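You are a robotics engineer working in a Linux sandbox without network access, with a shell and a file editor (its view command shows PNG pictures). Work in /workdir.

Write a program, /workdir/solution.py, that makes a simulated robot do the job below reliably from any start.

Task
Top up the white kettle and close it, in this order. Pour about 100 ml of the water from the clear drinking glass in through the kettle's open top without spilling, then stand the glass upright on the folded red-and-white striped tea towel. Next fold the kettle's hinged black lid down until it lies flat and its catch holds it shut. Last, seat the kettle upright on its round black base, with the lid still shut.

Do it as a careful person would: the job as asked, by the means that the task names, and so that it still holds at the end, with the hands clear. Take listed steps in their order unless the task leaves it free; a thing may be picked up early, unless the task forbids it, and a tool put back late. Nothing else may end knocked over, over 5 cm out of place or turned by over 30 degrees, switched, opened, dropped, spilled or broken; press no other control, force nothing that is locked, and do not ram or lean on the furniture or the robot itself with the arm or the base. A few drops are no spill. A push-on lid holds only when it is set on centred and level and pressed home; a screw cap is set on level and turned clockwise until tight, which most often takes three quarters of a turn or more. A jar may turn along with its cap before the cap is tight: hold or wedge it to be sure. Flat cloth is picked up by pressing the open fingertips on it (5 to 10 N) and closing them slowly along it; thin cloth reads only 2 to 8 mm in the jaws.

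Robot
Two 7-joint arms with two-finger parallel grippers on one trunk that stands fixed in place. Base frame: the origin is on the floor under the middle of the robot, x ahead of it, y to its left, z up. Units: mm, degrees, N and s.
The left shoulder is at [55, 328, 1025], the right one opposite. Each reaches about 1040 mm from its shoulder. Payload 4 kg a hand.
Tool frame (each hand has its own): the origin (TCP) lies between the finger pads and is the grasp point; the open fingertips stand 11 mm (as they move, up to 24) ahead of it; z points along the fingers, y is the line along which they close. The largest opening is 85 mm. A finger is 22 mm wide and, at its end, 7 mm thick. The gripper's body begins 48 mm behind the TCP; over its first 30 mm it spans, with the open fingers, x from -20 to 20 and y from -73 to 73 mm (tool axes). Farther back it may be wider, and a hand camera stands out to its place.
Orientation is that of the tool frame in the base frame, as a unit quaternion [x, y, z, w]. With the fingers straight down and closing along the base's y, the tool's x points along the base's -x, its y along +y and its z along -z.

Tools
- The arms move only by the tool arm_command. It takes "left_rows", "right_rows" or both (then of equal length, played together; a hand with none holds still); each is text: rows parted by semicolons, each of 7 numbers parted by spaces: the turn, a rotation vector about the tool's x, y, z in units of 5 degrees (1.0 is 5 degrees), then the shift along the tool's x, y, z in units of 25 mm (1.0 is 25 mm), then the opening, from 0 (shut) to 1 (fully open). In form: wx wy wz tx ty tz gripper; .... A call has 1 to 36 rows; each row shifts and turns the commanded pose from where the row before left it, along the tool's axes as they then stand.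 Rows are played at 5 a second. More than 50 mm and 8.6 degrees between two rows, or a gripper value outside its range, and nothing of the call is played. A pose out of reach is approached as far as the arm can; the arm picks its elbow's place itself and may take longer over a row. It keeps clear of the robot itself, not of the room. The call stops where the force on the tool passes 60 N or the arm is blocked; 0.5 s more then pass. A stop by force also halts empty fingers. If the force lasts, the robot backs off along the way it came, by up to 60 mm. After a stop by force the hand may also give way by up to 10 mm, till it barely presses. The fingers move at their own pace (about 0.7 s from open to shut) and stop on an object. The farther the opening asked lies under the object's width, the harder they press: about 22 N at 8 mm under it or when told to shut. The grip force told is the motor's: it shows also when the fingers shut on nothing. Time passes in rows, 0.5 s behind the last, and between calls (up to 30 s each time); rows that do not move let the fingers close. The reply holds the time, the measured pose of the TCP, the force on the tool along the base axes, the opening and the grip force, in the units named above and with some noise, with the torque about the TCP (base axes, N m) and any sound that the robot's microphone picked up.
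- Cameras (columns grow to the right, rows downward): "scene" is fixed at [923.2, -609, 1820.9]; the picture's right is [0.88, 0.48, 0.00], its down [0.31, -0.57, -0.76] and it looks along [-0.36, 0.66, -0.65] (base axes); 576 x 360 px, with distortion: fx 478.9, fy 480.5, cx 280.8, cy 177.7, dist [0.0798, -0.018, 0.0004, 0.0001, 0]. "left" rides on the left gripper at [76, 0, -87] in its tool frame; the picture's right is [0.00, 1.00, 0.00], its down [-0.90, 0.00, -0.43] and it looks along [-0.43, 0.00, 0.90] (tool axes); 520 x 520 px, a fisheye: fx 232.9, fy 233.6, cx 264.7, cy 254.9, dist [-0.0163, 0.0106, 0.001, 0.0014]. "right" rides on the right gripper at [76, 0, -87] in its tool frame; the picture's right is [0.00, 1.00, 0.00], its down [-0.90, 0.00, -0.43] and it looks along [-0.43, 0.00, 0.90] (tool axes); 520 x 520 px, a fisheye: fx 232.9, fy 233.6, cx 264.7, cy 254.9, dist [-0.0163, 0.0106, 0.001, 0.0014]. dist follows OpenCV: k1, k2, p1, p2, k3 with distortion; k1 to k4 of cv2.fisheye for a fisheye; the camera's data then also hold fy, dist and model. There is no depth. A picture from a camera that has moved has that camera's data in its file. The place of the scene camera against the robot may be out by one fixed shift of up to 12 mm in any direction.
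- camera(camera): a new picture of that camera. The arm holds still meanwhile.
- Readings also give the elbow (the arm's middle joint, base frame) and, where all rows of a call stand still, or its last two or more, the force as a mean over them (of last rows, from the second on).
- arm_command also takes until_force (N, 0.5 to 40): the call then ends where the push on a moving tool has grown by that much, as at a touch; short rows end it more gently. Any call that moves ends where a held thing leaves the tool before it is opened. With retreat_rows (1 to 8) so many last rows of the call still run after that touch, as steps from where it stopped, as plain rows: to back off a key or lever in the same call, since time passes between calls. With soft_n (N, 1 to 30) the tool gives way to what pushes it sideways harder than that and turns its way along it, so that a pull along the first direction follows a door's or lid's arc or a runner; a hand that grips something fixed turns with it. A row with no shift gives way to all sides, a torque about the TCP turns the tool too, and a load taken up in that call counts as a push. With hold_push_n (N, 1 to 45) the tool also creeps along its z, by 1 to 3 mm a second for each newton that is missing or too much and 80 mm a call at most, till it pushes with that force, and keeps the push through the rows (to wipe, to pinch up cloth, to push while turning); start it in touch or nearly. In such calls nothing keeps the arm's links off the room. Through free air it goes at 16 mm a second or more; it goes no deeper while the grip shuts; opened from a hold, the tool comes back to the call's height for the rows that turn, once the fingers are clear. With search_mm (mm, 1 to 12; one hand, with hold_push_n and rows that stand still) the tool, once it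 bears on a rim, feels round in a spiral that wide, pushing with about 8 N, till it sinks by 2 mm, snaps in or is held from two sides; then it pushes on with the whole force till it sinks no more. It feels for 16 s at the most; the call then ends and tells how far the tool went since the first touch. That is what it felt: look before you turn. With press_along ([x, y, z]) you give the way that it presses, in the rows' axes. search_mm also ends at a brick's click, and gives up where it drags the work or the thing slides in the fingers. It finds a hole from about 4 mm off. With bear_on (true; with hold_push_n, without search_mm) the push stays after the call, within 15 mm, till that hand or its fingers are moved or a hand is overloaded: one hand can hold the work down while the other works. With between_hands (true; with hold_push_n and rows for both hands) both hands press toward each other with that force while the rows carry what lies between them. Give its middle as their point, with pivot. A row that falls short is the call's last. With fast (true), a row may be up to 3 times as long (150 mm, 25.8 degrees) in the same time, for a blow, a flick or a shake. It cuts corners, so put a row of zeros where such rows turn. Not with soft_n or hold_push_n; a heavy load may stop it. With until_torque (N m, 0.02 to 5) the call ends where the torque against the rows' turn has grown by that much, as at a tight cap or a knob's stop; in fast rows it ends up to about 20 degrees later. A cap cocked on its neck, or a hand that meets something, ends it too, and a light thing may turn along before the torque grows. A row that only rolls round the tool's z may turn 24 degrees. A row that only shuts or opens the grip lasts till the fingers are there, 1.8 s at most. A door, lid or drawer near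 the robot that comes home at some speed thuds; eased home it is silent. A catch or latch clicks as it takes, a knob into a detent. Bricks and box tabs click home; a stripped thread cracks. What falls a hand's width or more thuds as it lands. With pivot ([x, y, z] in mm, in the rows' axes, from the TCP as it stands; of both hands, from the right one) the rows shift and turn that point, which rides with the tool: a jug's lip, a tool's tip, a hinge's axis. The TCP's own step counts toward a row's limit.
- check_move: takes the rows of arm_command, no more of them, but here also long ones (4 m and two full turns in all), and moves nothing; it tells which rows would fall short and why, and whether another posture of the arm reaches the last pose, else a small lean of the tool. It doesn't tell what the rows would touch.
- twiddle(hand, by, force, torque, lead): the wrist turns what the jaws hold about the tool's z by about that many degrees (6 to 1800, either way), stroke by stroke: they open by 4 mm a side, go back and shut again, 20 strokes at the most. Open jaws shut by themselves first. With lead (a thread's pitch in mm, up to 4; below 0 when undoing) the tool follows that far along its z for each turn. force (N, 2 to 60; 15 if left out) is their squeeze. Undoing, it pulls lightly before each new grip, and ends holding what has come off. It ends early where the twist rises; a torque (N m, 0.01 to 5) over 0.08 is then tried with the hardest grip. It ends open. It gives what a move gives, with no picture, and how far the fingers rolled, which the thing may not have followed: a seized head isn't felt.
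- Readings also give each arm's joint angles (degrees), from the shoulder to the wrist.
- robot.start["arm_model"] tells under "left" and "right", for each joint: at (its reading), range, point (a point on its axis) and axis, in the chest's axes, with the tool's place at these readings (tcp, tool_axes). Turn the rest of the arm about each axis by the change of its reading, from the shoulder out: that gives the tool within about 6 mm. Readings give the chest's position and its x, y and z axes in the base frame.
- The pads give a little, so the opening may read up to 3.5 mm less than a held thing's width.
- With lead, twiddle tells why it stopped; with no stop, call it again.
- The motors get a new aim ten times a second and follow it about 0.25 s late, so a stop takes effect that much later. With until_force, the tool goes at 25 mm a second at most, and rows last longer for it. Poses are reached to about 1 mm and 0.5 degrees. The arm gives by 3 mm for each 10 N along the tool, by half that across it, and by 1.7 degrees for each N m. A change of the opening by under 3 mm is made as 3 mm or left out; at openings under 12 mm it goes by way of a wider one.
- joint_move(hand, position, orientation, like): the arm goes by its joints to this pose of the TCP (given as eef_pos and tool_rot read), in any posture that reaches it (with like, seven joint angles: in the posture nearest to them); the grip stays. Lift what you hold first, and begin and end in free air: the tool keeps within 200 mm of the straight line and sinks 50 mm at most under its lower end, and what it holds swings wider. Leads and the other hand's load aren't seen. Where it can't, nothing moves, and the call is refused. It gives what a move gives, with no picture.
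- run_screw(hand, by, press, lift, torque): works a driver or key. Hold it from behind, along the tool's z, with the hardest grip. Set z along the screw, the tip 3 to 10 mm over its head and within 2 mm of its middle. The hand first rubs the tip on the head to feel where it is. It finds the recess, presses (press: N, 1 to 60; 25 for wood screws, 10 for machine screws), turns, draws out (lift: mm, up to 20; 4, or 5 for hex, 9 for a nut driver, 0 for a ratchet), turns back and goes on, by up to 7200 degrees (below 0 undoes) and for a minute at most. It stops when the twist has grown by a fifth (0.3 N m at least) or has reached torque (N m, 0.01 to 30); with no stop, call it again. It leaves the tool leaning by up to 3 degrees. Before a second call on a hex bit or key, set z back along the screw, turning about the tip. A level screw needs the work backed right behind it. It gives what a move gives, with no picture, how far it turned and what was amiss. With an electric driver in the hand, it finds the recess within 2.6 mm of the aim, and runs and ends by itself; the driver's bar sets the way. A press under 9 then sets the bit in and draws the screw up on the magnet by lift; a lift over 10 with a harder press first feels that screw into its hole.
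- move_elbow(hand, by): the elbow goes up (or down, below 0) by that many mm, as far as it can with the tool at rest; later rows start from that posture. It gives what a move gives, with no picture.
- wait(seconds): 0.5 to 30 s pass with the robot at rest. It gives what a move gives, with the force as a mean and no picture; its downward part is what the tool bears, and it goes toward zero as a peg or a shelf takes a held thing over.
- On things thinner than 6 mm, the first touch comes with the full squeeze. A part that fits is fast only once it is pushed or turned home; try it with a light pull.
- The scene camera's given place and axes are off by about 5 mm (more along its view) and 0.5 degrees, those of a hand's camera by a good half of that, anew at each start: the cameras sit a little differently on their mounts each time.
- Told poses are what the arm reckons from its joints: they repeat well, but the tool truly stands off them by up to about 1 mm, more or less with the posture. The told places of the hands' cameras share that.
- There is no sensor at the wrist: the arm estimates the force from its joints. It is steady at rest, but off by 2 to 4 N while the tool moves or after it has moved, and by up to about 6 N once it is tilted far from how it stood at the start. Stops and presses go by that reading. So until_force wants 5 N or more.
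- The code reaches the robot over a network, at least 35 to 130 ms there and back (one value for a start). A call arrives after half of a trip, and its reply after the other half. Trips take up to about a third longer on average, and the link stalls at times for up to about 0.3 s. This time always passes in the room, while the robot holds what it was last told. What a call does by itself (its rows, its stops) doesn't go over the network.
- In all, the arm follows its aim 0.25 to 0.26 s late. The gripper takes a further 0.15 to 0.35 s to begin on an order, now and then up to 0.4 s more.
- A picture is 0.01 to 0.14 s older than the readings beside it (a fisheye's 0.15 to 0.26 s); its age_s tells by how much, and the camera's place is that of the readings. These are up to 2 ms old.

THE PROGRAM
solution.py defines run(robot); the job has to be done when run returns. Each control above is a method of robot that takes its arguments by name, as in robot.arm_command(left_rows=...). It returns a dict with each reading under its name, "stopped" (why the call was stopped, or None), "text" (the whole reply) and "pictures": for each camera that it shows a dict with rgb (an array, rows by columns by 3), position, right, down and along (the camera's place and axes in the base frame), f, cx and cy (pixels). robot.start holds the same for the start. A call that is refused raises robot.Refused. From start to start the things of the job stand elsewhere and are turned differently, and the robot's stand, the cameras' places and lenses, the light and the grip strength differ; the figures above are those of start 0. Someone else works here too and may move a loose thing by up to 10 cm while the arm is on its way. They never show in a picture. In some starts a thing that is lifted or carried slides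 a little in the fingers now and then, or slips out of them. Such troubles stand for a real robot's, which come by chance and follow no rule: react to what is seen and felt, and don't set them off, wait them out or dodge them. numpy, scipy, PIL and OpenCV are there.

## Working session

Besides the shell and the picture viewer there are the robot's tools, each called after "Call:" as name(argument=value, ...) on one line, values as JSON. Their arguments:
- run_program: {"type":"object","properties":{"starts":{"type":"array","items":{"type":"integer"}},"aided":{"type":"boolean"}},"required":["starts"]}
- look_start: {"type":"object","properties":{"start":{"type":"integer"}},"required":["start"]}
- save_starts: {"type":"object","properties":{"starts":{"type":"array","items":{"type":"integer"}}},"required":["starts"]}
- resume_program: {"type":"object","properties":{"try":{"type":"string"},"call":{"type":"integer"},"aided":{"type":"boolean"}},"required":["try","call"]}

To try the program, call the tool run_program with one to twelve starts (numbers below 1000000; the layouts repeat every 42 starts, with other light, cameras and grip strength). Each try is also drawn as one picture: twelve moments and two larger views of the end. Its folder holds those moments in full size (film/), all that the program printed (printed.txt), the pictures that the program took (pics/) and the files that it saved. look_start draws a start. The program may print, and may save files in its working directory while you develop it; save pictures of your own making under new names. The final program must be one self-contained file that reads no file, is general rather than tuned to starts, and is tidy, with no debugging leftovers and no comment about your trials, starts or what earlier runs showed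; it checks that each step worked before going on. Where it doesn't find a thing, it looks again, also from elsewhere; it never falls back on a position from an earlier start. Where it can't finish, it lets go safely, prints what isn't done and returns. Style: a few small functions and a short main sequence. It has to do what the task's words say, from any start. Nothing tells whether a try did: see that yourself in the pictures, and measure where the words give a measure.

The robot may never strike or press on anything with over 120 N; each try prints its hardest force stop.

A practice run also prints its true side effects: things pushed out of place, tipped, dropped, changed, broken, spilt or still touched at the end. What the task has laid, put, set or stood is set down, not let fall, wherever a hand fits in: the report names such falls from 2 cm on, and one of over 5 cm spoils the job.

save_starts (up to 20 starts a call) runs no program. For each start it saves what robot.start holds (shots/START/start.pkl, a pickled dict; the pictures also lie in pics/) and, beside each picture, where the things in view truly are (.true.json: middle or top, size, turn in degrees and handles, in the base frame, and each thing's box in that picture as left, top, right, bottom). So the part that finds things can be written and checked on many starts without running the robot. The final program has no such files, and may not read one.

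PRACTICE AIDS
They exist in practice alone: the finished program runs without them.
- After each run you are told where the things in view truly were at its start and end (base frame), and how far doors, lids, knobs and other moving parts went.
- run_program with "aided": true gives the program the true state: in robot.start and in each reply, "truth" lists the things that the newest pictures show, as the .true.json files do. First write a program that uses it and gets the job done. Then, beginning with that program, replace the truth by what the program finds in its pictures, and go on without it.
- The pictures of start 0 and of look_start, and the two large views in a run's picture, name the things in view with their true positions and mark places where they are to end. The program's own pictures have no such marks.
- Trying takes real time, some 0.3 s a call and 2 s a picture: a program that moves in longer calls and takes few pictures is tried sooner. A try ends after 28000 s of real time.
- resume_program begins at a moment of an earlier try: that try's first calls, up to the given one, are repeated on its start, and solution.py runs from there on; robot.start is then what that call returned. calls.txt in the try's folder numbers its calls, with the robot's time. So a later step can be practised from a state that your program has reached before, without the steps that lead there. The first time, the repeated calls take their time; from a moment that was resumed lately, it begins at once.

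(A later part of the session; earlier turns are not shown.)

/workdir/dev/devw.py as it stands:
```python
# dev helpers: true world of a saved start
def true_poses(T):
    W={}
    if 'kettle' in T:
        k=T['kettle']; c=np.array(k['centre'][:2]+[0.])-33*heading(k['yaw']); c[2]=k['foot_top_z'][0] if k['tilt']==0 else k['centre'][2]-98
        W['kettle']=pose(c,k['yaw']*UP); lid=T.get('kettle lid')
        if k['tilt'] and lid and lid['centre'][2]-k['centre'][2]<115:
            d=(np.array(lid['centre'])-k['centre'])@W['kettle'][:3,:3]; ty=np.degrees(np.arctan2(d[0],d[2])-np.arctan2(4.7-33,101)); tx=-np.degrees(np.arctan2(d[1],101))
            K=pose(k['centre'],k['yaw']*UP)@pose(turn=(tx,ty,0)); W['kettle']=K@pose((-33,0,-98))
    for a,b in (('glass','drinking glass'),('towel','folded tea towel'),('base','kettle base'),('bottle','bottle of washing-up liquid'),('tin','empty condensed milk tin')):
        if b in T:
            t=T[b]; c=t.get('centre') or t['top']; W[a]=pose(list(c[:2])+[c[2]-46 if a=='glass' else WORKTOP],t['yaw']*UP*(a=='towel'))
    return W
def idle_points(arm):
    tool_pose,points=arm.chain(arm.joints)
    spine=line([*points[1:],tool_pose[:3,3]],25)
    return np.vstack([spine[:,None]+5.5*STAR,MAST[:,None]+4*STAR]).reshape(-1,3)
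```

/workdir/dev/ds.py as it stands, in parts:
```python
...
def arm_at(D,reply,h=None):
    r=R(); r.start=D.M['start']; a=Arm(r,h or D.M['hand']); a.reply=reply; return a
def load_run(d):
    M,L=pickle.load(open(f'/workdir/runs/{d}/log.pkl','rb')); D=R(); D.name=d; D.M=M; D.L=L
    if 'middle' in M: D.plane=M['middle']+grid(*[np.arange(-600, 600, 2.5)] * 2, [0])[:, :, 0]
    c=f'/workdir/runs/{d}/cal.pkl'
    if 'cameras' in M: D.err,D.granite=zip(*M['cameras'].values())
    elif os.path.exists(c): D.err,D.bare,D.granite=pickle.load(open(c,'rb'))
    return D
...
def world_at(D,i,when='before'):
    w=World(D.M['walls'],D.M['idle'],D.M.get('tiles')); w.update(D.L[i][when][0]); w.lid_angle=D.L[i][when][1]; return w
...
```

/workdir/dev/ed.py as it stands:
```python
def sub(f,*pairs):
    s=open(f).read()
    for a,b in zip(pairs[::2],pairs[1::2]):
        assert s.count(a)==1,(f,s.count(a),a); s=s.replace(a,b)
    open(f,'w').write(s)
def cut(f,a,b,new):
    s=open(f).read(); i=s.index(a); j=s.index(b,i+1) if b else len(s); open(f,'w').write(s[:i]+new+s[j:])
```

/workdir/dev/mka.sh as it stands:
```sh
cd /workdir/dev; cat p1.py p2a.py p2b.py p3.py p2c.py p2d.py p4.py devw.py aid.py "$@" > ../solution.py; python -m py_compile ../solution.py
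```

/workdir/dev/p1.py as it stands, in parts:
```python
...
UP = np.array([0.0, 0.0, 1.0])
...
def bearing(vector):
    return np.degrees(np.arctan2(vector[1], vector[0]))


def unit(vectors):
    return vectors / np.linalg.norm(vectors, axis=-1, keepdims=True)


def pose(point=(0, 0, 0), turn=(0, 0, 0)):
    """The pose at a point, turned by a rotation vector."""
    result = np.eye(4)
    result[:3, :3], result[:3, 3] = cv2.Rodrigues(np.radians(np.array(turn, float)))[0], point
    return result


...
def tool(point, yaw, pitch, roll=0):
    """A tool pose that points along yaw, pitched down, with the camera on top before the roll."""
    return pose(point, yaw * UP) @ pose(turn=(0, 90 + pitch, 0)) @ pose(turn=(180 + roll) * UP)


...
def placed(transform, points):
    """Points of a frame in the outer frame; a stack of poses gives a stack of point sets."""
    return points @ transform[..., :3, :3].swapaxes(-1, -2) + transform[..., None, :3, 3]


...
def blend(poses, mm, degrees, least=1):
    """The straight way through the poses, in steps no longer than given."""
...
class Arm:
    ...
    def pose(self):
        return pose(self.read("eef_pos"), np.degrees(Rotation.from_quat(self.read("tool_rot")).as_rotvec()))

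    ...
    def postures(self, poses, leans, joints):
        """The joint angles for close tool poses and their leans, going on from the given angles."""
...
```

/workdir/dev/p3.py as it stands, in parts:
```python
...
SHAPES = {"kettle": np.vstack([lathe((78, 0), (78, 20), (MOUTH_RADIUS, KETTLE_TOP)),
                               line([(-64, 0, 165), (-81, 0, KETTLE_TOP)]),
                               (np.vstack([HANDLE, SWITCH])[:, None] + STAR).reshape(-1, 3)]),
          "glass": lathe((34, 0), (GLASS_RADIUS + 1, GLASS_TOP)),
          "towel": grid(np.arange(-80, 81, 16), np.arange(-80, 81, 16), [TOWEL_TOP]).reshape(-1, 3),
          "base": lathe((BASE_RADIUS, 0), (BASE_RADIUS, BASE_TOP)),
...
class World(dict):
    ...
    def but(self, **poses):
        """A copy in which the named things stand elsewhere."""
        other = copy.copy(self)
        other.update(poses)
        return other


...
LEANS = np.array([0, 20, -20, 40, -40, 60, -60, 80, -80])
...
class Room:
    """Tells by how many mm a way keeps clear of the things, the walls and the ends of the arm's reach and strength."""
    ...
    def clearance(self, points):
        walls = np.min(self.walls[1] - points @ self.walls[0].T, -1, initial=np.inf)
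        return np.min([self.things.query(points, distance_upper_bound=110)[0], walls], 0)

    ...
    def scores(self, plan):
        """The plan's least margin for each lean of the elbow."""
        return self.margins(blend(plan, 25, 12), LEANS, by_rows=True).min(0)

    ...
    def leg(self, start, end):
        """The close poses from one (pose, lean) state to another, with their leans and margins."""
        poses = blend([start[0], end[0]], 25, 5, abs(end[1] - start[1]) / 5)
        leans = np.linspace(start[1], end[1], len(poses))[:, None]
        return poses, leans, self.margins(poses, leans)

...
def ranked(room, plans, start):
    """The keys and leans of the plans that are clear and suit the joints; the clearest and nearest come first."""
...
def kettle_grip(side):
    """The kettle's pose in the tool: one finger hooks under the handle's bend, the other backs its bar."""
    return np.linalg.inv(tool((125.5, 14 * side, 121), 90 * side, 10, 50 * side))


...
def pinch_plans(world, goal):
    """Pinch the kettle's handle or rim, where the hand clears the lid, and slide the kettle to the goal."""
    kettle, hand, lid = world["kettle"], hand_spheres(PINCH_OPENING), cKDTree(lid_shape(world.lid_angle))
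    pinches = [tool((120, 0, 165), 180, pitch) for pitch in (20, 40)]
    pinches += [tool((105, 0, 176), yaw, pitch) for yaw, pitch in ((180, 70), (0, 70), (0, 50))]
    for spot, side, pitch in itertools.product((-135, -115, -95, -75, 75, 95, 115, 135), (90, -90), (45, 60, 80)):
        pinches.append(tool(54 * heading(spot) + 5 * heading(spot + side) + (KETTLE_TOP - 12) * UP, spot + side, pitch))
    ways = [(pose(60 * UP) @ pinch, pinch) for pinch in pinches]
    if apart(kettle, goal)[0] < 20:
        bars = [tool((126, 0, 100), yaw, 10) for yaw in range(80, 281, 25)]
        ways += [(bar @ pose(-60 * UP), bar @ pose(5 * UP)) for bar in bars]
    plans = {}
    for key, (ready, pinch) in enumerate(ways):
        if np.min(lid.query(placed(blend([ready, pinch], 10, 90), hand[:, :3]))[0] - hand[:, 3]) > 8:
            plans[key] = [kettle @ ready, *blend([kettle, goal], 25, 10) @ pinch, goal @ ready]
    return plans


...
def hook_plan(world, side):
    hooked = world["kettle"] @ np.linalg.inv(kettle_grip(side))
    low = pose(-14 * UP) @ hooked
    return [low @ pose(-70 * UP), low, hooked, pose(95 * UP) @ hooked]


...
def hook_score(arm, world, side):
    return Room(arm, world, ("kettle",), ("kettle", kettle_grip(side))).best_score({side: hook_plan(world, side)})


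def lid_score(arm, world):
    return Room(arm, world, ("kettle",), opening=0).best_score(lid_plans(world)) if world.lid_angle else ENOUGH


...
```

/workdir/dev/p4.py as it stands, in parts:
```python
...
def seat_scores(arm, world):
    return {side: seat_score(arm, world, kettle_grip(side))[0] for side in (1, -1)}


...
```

```bash
cd /workdir/dev; cat ds.py; cat ../runs/042_start4211/printed.txt; ls ../runs/042_start4211; nproc; cat > a3.py <<'E'
from ds import *
D=load_run('042_start4211')
for i,l in enumerate(D.L):
    if i%2==0: print(i,l['n'],l['where'])
i=len(D.L)-2; w=world_at(D,i,'after'); a=arm_at(D,D.L[i]['last']); print(a.hand,{n:(w[n][:2,3].round(),round(bearing(w[n][:3,0]))) for n in w},w.walls)
K=w['kettle']
print('seats',seat_scores(a,w))
for pull in (0,60,120):
  inward=unit((a.shoulder-K[:3,3])*[1,1,0])
  print('pull',pull)
  for turn in range(-165,181,15):
    w2=w.but(kettle=pose(pull*inward)@K@pose(turn=turn*UP)); print('  %d:%.0f,%.0f'%(turn,hook_score(a,w2,1),hook_score(a,w2,-1)),end='')
  print()
E
python a3.py
```

```text
# dataset from logs
import pickle,sys,glob,time,os
for f in('p1','p2a','p2b','p3','p2c','p2d','devw'): exec(open(f+'.py').read())
import util
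np.set_printoptions(precision=1,suppress=True,linewidth=200)
class R: pass
def arm_at(D,reply,h=None):
    r=R(); r.start=D.M['start']; a=Arm(r,h or D.M['hand']); a.reply=reply; return a
def load_run(d):
    M,L=pickle.load(open(f'/workdir/runs/{d}/log.pkl','rb')); D=R(); D.name=d; D.M=M; D.L=L
    if 'middle' in M: D.plane=M['middle']+grid(*[np.arange(-600, 600, 2.5)] * 2, [0])[:, :, 0]
    c=f'/workdir/runs/{d}/cal.pkl'
    if 'cameras' in M: D.err,D.granite=zip(*M['cameras'].values())
    elif os.path.exists(c): D.err,D.bare,D.granite=pickle.load(open(c,'rb'))
    return D
def pic(D,i):
    l=D.L[i]; k=int(l['cam']=='scene')
    return Picture(l['pic'],np.vstack([arm_at(D,l['last'],h).body for h in('left','right')]),D.err[k],D.granite[k])
def true_at(D,i):
    j=i+1 if i+1<len(D.L) and D.L[i]['cam']!='scene' and D.L[i+1]['cam']=='scene' else i
    return true_poses(D.L[j]['all'])
def world_at(D,i,when='before'):
    w=World(D.M['walls'],D.M['idle'],D.M.get('tiles')); w.update(D.L[i][when][0]); w.lid_angle=D.L[i][when][1]; return w
def names(pat='0[3-9]*'):
    return [d.split('/')[-2] for d in sorted(glob.glob(f'/workdir/runs/{pat}/log.pkl'))]
l w2 arrange [  0. -15.] unwind water 151 -> 51 seats [20. 20.] [135 click] seats [20. 20.]Trouble: there is no clear way to the kettle.
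 seats [20. 20.]Trouble: there is no clear way to the kettle.
Not done: seating the kettle on its base.
 END [ -36.7 -325.5] z -17.0 tilt 0 cpu35
calls.txt
film
film.png
log.pkl
pics
printed.txt
solution.py
2
0 8 ['survey', 'survey', 'overlook']
2 12 ['survey', 'survey', 'overlook']
4 16 ['survey', 'survey', 'overlook']
6 28 ['attempt', 'pour', 'take_glass', 'arrange_kettle', 'approach', 'observe', 'observe']
8 39 ['attempt', 'pour', 'take_glass', 'arrange_kettle', 'observe', 'observe']
10 47 ['attempt', 'pour', 'take_glass', 'inspect', 'approach', 'observe', 'observe']
12 64 ['attempt', 'pour', 'take_glass', 'approach', 'observe', 'observe']
14 71 ['attempt', 'pour', 'take_glass', 'observe', 'observe']
16 77 ['attempt', 'pour', 'approach', 'observe', 'observe']
18 81 ['attempt', 'pour']
20 85 ['attempt', 'pour']
22 89 ['attempt', 'pour']
24 95 ['attempt', 'pour']
26 99 ['attempt', 'pour']
28 103 ['attempt', 'pour']
30 107 ['attempt', 'pour']
32 115 ['attempt', 'stand_glass', 'approach', 'observe', 'observe']
34 123 ['attempt', 'stand_glass', 'observe', 'observe']
36 133 ['attempt', 'shut_lid', 'approach', 'observe', 'observe']
38 139 ['attempt', 'shut_lid', 'observe', 'observe']
40 147 ['attempt', 'seat_kettle', 'inspect', 'approach', 'observe', 'observe']
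42 154 ['attempt', 'seat_kettle', 'hook_kettle', 'inspect', 'approach', 'observe', 'observe']
44 159 ['attempt', 'let_go', 'observe', 'observe']
46 165 ['attempt', 'seat_kettle', 'inspect', 'approach', 'observe', 'observe']
48 171 ['attempt', 'seat_kettle', 'hook_kettle', 'inspect', 'approach', 'observe', 'observe']
50 176 ['attempt', 'let_go', 'observe', 'observe']
left {'kettle': (array([843.,  18.]), 81), 'towel': (array([559., 149.]), 7), 'base': (array([882., 346.]), 0), 'bottle': (array([1004.,  -69.]), 0), 'tin': (array([1034.,   31.]), 0), 'glass': (array([558., 150.]), 0)} (array([[0., 1., 0.],
       [1., 0., 0.]]), array([ 481.6, 1104.1]))Traceback (most recent call last):
  File "/workdir/dev/a3.py", line 7, in <module>
    print('seats',seat_scores(a,w))
                  ^^^^^^^^^^^
NameError: name 'seat_scores' is not defined. Did you mean: 'seat_score'?
```

```bash
cd /workdir/dev; sed -i "s/for f in('p1','p2a','p2b','p3','p2c','p2d','devw')/for f in('p1','p2a','p2b','p3','p2c','p2d','p4','devw')/" ds.py; cat >> a3.py <<'E'
for s in (1,-1):
    room=Room(a,w,('kettle',),('kettle',kettle_grip(s)),85); pl={s:hook_plan(w,s)}; print(s,room.scores(pl[s]),list(ranked(room,pl,a.pose)))
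    r2=Room(a,w,(),None,85); print([round(r2.leg((pl[s][0],l),(pl[s][0],l))[2].min()) for l in LEANS])
    for l in LEANS:
        j=a.postures(pl[s][0][None],l,np.zeros(7))[0]; print(l,j)
print(a.joints,a.model['range'],a.lean)
E
python a3.py
```

```text
0 8 ['survey', 'survey', 'overlook']
2 12 ['survey', 'survey', 'overlook']
4 16 ['survey', 'survey', 'overlook']
6 28 ['attempt', 'pour', 'take_glass', 'arrange_kettle', 'approach', 'observe', 'observe']
8 39 ['attempt', 'pour', 'take_glass', 'arrange_kettle', 'observe', 'observe']
10 47 ['attempt', 'pour', 'take_glass', 'inspect', 'approach', 'observe', 'observe']
12 64 ['attempt', 'pour', 'take_glass', 'approach', 'observe', 'observe']
14 71 ['attempt', 'pour', 'take_glass', 'observe', 'observe']
16 77 ['attempt', 'pour', 'approach', 'observe', 'observe']
18 81 ['attempt', 'pour']
20 85 ['attempt', 'pour']
22 89 ['attempt', 'pour']
24 95 ['attempt', 'pour']
26 99 ['attempt', 'pour']
28 103 ['attempt', 'pour']
30 107 ['attempt', 'pour']
32 115 ['attempt', 'stand_glass', 'approach', 'observe', 'observe']
34 123 ['attempt', 'stand_glass', 'observe', 'observe']
36 133 ['attempt', 'shut_lid', 'approach', 'observe', 'observe']
38 139 ['attempt', 'shut_lid', 'observe', 'observe']
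40 147 ['attempt', 'seat_kettle', 'inspect', 'approach', 'observe', 'observe']
42 154 ['attempt', 'seat_kettle', 'hook_kettle', 'inspect', 'approach', 'observe', 'observe']
44 159 ['attempt', 'let_go', 'observe', 'observe']
46 165 ['attempt', 'seat_kettle', 'inspect', 'approach', 'observe', 'observe']
48 171 ['attempt', 'seat_kettle', 'hook_kettle', 'inspect', 'approach', 'observe', 'observe']
50 176 ['attempt', 'let_go', 'observe', 'observe']
left {'kettle': (array([843.,  18.]), 81), 'towel': (array([559., 149.]), 7), 'base': (array([882., 346.]), 0), 'bottle': (array([1004.,  -69.]), 0), 'tin': (array([1034.,   31.]), 0), 'glass': (array([558., 150.]), 0)} (array([[0., 1., 0.],
       [1., 0., 0.]]), array([ 481.6, 1104.1]))
seats {1: 20.0, -1: np.float64(20.0)}
pull 0
  -165:-85,-493  -150:-51,-475  -135:-132,-439  -120:-210,-387  -105:-289,-320  -90:-361,-239  -75:-420,-164  -60:-462,-84  -45:-488,-152  -30:-495,-58  -15:-485,-34  0:-457,-3  15:-412,-3  30:-351,24  45:-276,25  60:-189,-22  75:-94,-54  90:-80,-152  105:-24,-242  120:9,-322  135:-3,-389  150:-3,-441  165:25,-476  180:7,-493
pull 60
  -165:25,-433  -150:-103,-415  -135:-78,-380  -120:-154,-329  -105:-233,-263  -90:-304,-184  -75:-362,-110  -60:-403,-30  -45:-428,-57  -30:-435,-17  -15:-425,25  0:-398,4  15:-354,-11  30:-294,-15  45:-220,2  60:-135,25  75:-41,-31  90:-9,-98  105:-2,-187  120:-16,-266  135:-7,-331  150:8,-382  165:25,-416  180:25,-433
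pull 120
  -165:25,-373  -150:25,-356  -135:-24,-322  -120:-100,-272  -105:-178,-208  -90:-248,-130  -75:-304,-55  -60:-344,-51  -45:-368,-13  -30:-376,25  -15:-366,25  0:-339,2  15:-296,-22  30:-238,-29  45:-166,-29  60:-82,-14  75:-15,-9  90:-15,-45  105:-26,-133  120:-23,-210  135:-17,-274  150:15,-323  165:25,-357  180:25,-374
1 [-456.9 -456.9 -456.9 -456.9 -456.9 -456.9 -456.9 -456.9 -456.9] []
[-457, -457, -457, -457, -457, -457, -457, -457, -457]
0 [  11.9   87.2  175.2    0.   -16.8 -172.4   31.4]
20 [  11.9   87.2  175.2    0.   -16.8 -172.4   31.4]
-20 [  11.9   87.2  175.2    0.   -16.8 -172.4   31.4]
40 [  11.9   87.2  175.2    0.   -16.8 -172.4   31.4]
-40 [  11.9   87.2  175.2    0.   -16.8 -172.4   31.4]
60 [  11.9   87.2  175.2    0.   -16.8 -172.4   31.4]
-60 [  11.9   87.2  175.2    0.   -16.8 -172.4   31.4]
80 [  11.9   87.2  175.2    0.   -16.8 -172.4   31.4]
-80 [  11.9   87.2  175.2    0.   -16.8 -172.4   31.4]
-1 [-39.9 -28.5 -16.   -3.   -3.   -3.  -58.5  -3.  -86.8] []
[10, 10, 10, 10, -2, 10, -59, 10, -87]
0 [ 15.6  42.4   0.  100.9  -8.7 -43.6 -44.7]
20 [ 33.7  45.6  28.4 100.9   0.1 -42.3 -70.2]
-20 [ -2.5  45.6 -28.4 100.9 -15.7 -47.3 -20.8]
40 [ 46.7  54.   52.  100.9   9.  -43.7 -95.8]
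-40 [-15.5  54.  -52.  100.9 -19.7 -52.7   0.8]
60 [  53.9   65.4   70.9  100.9   15.8  -47.5 -119.6]
-60 [-22.6  65.4 -70.9 100.9 -21.  -58.8  20.5]
80 [  56.5   78.1   87.   100.9   19.8  -52.9 -141.1]
-80 [-25.2  78.1 -87.  100.9 -19.8 -64.9  39. ]
[  51.2   40.6   -4.7   56.5 -121.2  -73.9   92.7] [[-175.0, 175.0], [-126.0, 126.0], [-175.0, 175.0], [2.0, 145.0], [-175.0, 175.0], [-117.0, 117.0], [-175.0, 175.0]] -10
```

View /workdir/runs/042_start4211/film.png

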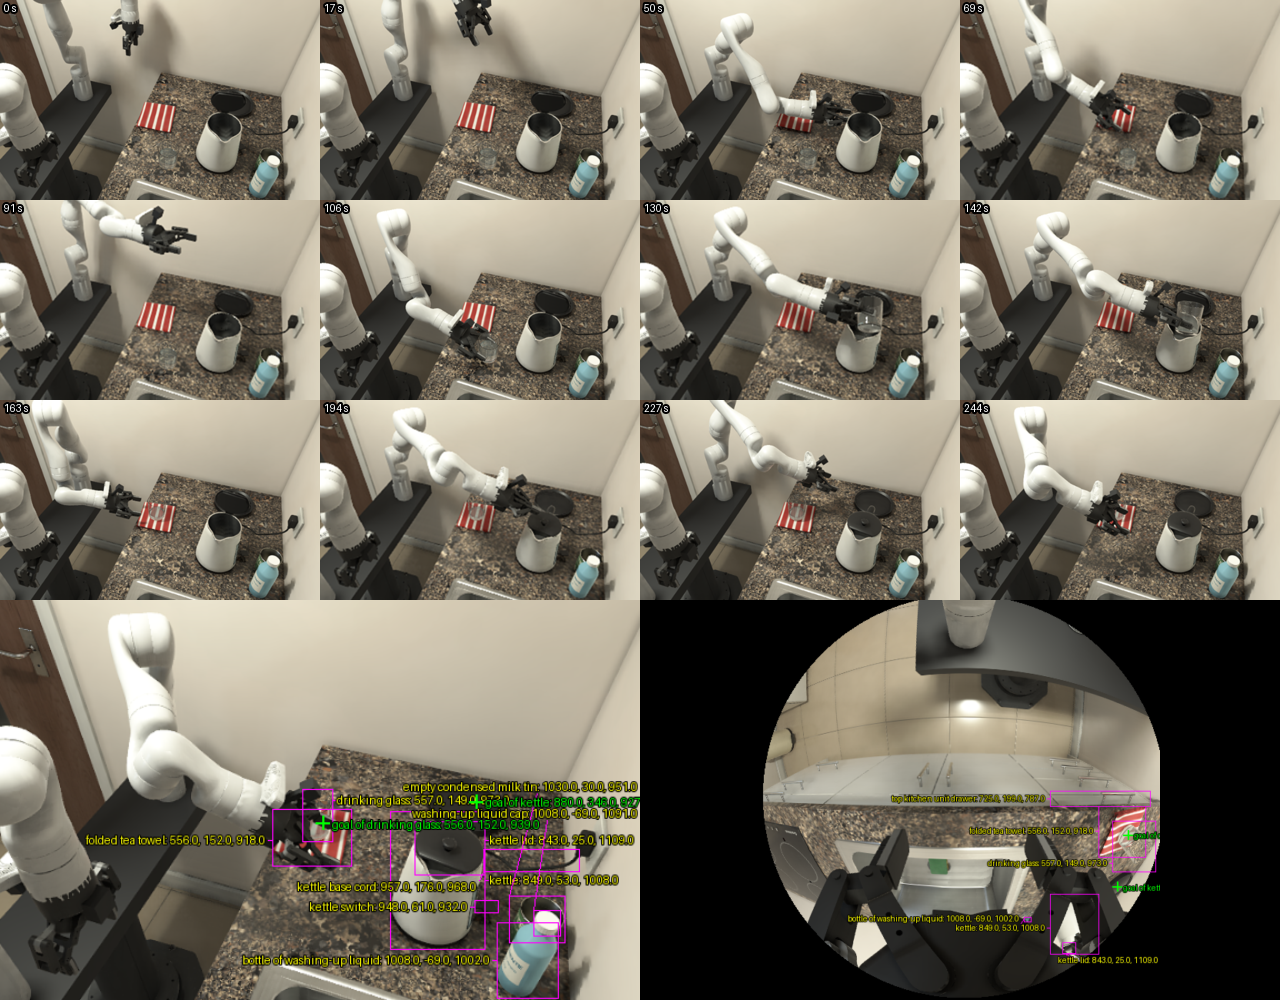

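```bash
cd /workdir/dev; cat > a4.py <<'E'
from ds import *
D=load_run('042_start4211')
for i in (34,len(D.L)-2):
  w=world_at(D,i,'after'); a=arm_at(D,D.L[i]['last']); K=w['kettle']; print('lid',w.lid_angle,K[:3,3])
  inward=unit((a.shoulder-K[:3,3])*[1,1,0])
  for pull,turn in((0,15),(0,30),(0,45),(60,0),(0,-15),(60,-15),(120,0)):
    G=pose(pull*inward)@K@pose(turn=turn*UP)
    room=Room(a,w,('kettle',),opening=38); st=blend([K,G],75,61)
    clear = room.clearance(placed(blend(st, 15, 8), SHAPES["kettle"])).min(1)
    print(pull,turn,clear.round(),'lid %.0f'%lid_score(a,w.but(kettle=G)),{k:round(room.scores(p).max()) for k,p in pinch_plans(w,G).items() if room.scores(p).max()>-40})
E
python a4.py
```

```text
lid 82.0 [843.4  19.2 910. ]
0 15 [42. 54. 68.] lid 25 {59: 6, 60: -10, 61: -10}
0 30 [42. 54. 68. 75. 75.] lid 25 {59: 2, 60: -11, 61: -6}
0 45 [42. 54. 68. 75. 75. 75. 75.] lid 25 {59: -18, 60: -12, 61: -8}
60 0 [42. 54. 66. 78. 79. 67.] lid 25 {}
0 -15 [42. 33. 30.] lid 25 {59: -36, 60: 39, 61: -11}
60 -15 [42. 50. 58. 67. 77. 67.] lid 25 {}
120 0 [42. 57. 72. 82. 67. 55. 43. 31. 19.  8.] lid 25 {}
lid 0 [842.8  18.3 910. ]
0 15 [42. 54. 68.] lid 25 {59: 7, 60: -10, 61: -10}
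0 30 [42. 54. 68. 75. 75.] lid 25 {59: 1, 60: -11, 61: -6}
0 45 [42. 54. 68. 75. 75. 75. 75.] lid 25 {59: -18, 60: -12, 61: -8}
60 0 [42. 57. 72. 81. 66.] lid 25 {}
0 -15 [42. 34. 30.] lid 25 {59: -35, 60: 38, 61: -10}
60 -15 [42. 52. 63. 75. 66.] lid 25 {}
120 0 [42. 57. 72. 81. 66. 54. 42. 30. 19.  7.] lid 25 {}
```

```bash
cd /workdir/dev; python - <<'E'
from ed import *
sub('p3.py','bars = [tool((126, 0, 100), yaw, 10) for yaw in range(80, 281, 25)]','bars = [tool((126, 0, 100), yaw, pitch) for pitch in (10, 30) for yaw in range(80, 281, 25)]')
E
python a4.py
```

```text
lid 82.0 [843.4  19.2 910. ]
0 15 [42. 54. 68.] lid 25 {59: 6, 60: -10, 61: -10, 67: -21, 68: 40, 69: 60, 70: 43}
0 30 [42. 54. 68. 75. 75.] lid 25 {59: 2, 60: -11, 61: -6, 67: -21, 68: 40, 69: 45, 70: 43}
0 45 [42. 54. 68. 75. 75. 75. 75.] lid 25 {59: -18, 60: -12, 61: -8, 67: -21, 68: 39, 69: 21, 70: 38}
60 0 [42. 54. 66. 78. 79. 67.] lid 25 {}
0 -15 [42. 33. 30.] lid 25 {59: -36, 60: 39, 61: -11, 68: -7, 69: 62, 70: 48}
60 -15 [42. 50. 58. 67. 77. 67.] lid 25 {}
120 0 [42. 57. 72. 82. 67. 55. 43. 31. 19.  8.] lid 25 {}
lid 0 [842.8  18.3 910. ]
0 15 [42. 54. 68.] lid 25 {59: 7, 60: -10, 61: -10, 67: -20, 68: 40, 69: 60, 70: 44}
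0 30 [42. 54. 68. 75. 75.] lid 25 {59: 1, 60: -11, 61: -6, 67: -20, 68: 40, 69: 45, 70: 44}
0 45 [42. 54. 68. 75. 75. 75. 75.] lid 25 {59: -18, 60: -12, 61: -8, 67: -20, 68: 39, 69: 21, 70: 39}
60 0 [42. 57. 72. 81. 66.] lid 25 {}
0 -15 [42. 34. 30.] lid 25 {59: -35, 60: 38, 61: -10, 68: -7, 69: 62, 70: 48}
60 -15 [42. 52. 63. 75. 66.] lid 25 {}
120 0 [42. 57. 72. 81. 66. 54. 42. 30. 19.  7.] lid 25 {}
```

```bash
cd /workdir/dev; sh mka.sh
```

```text
(no output)
```

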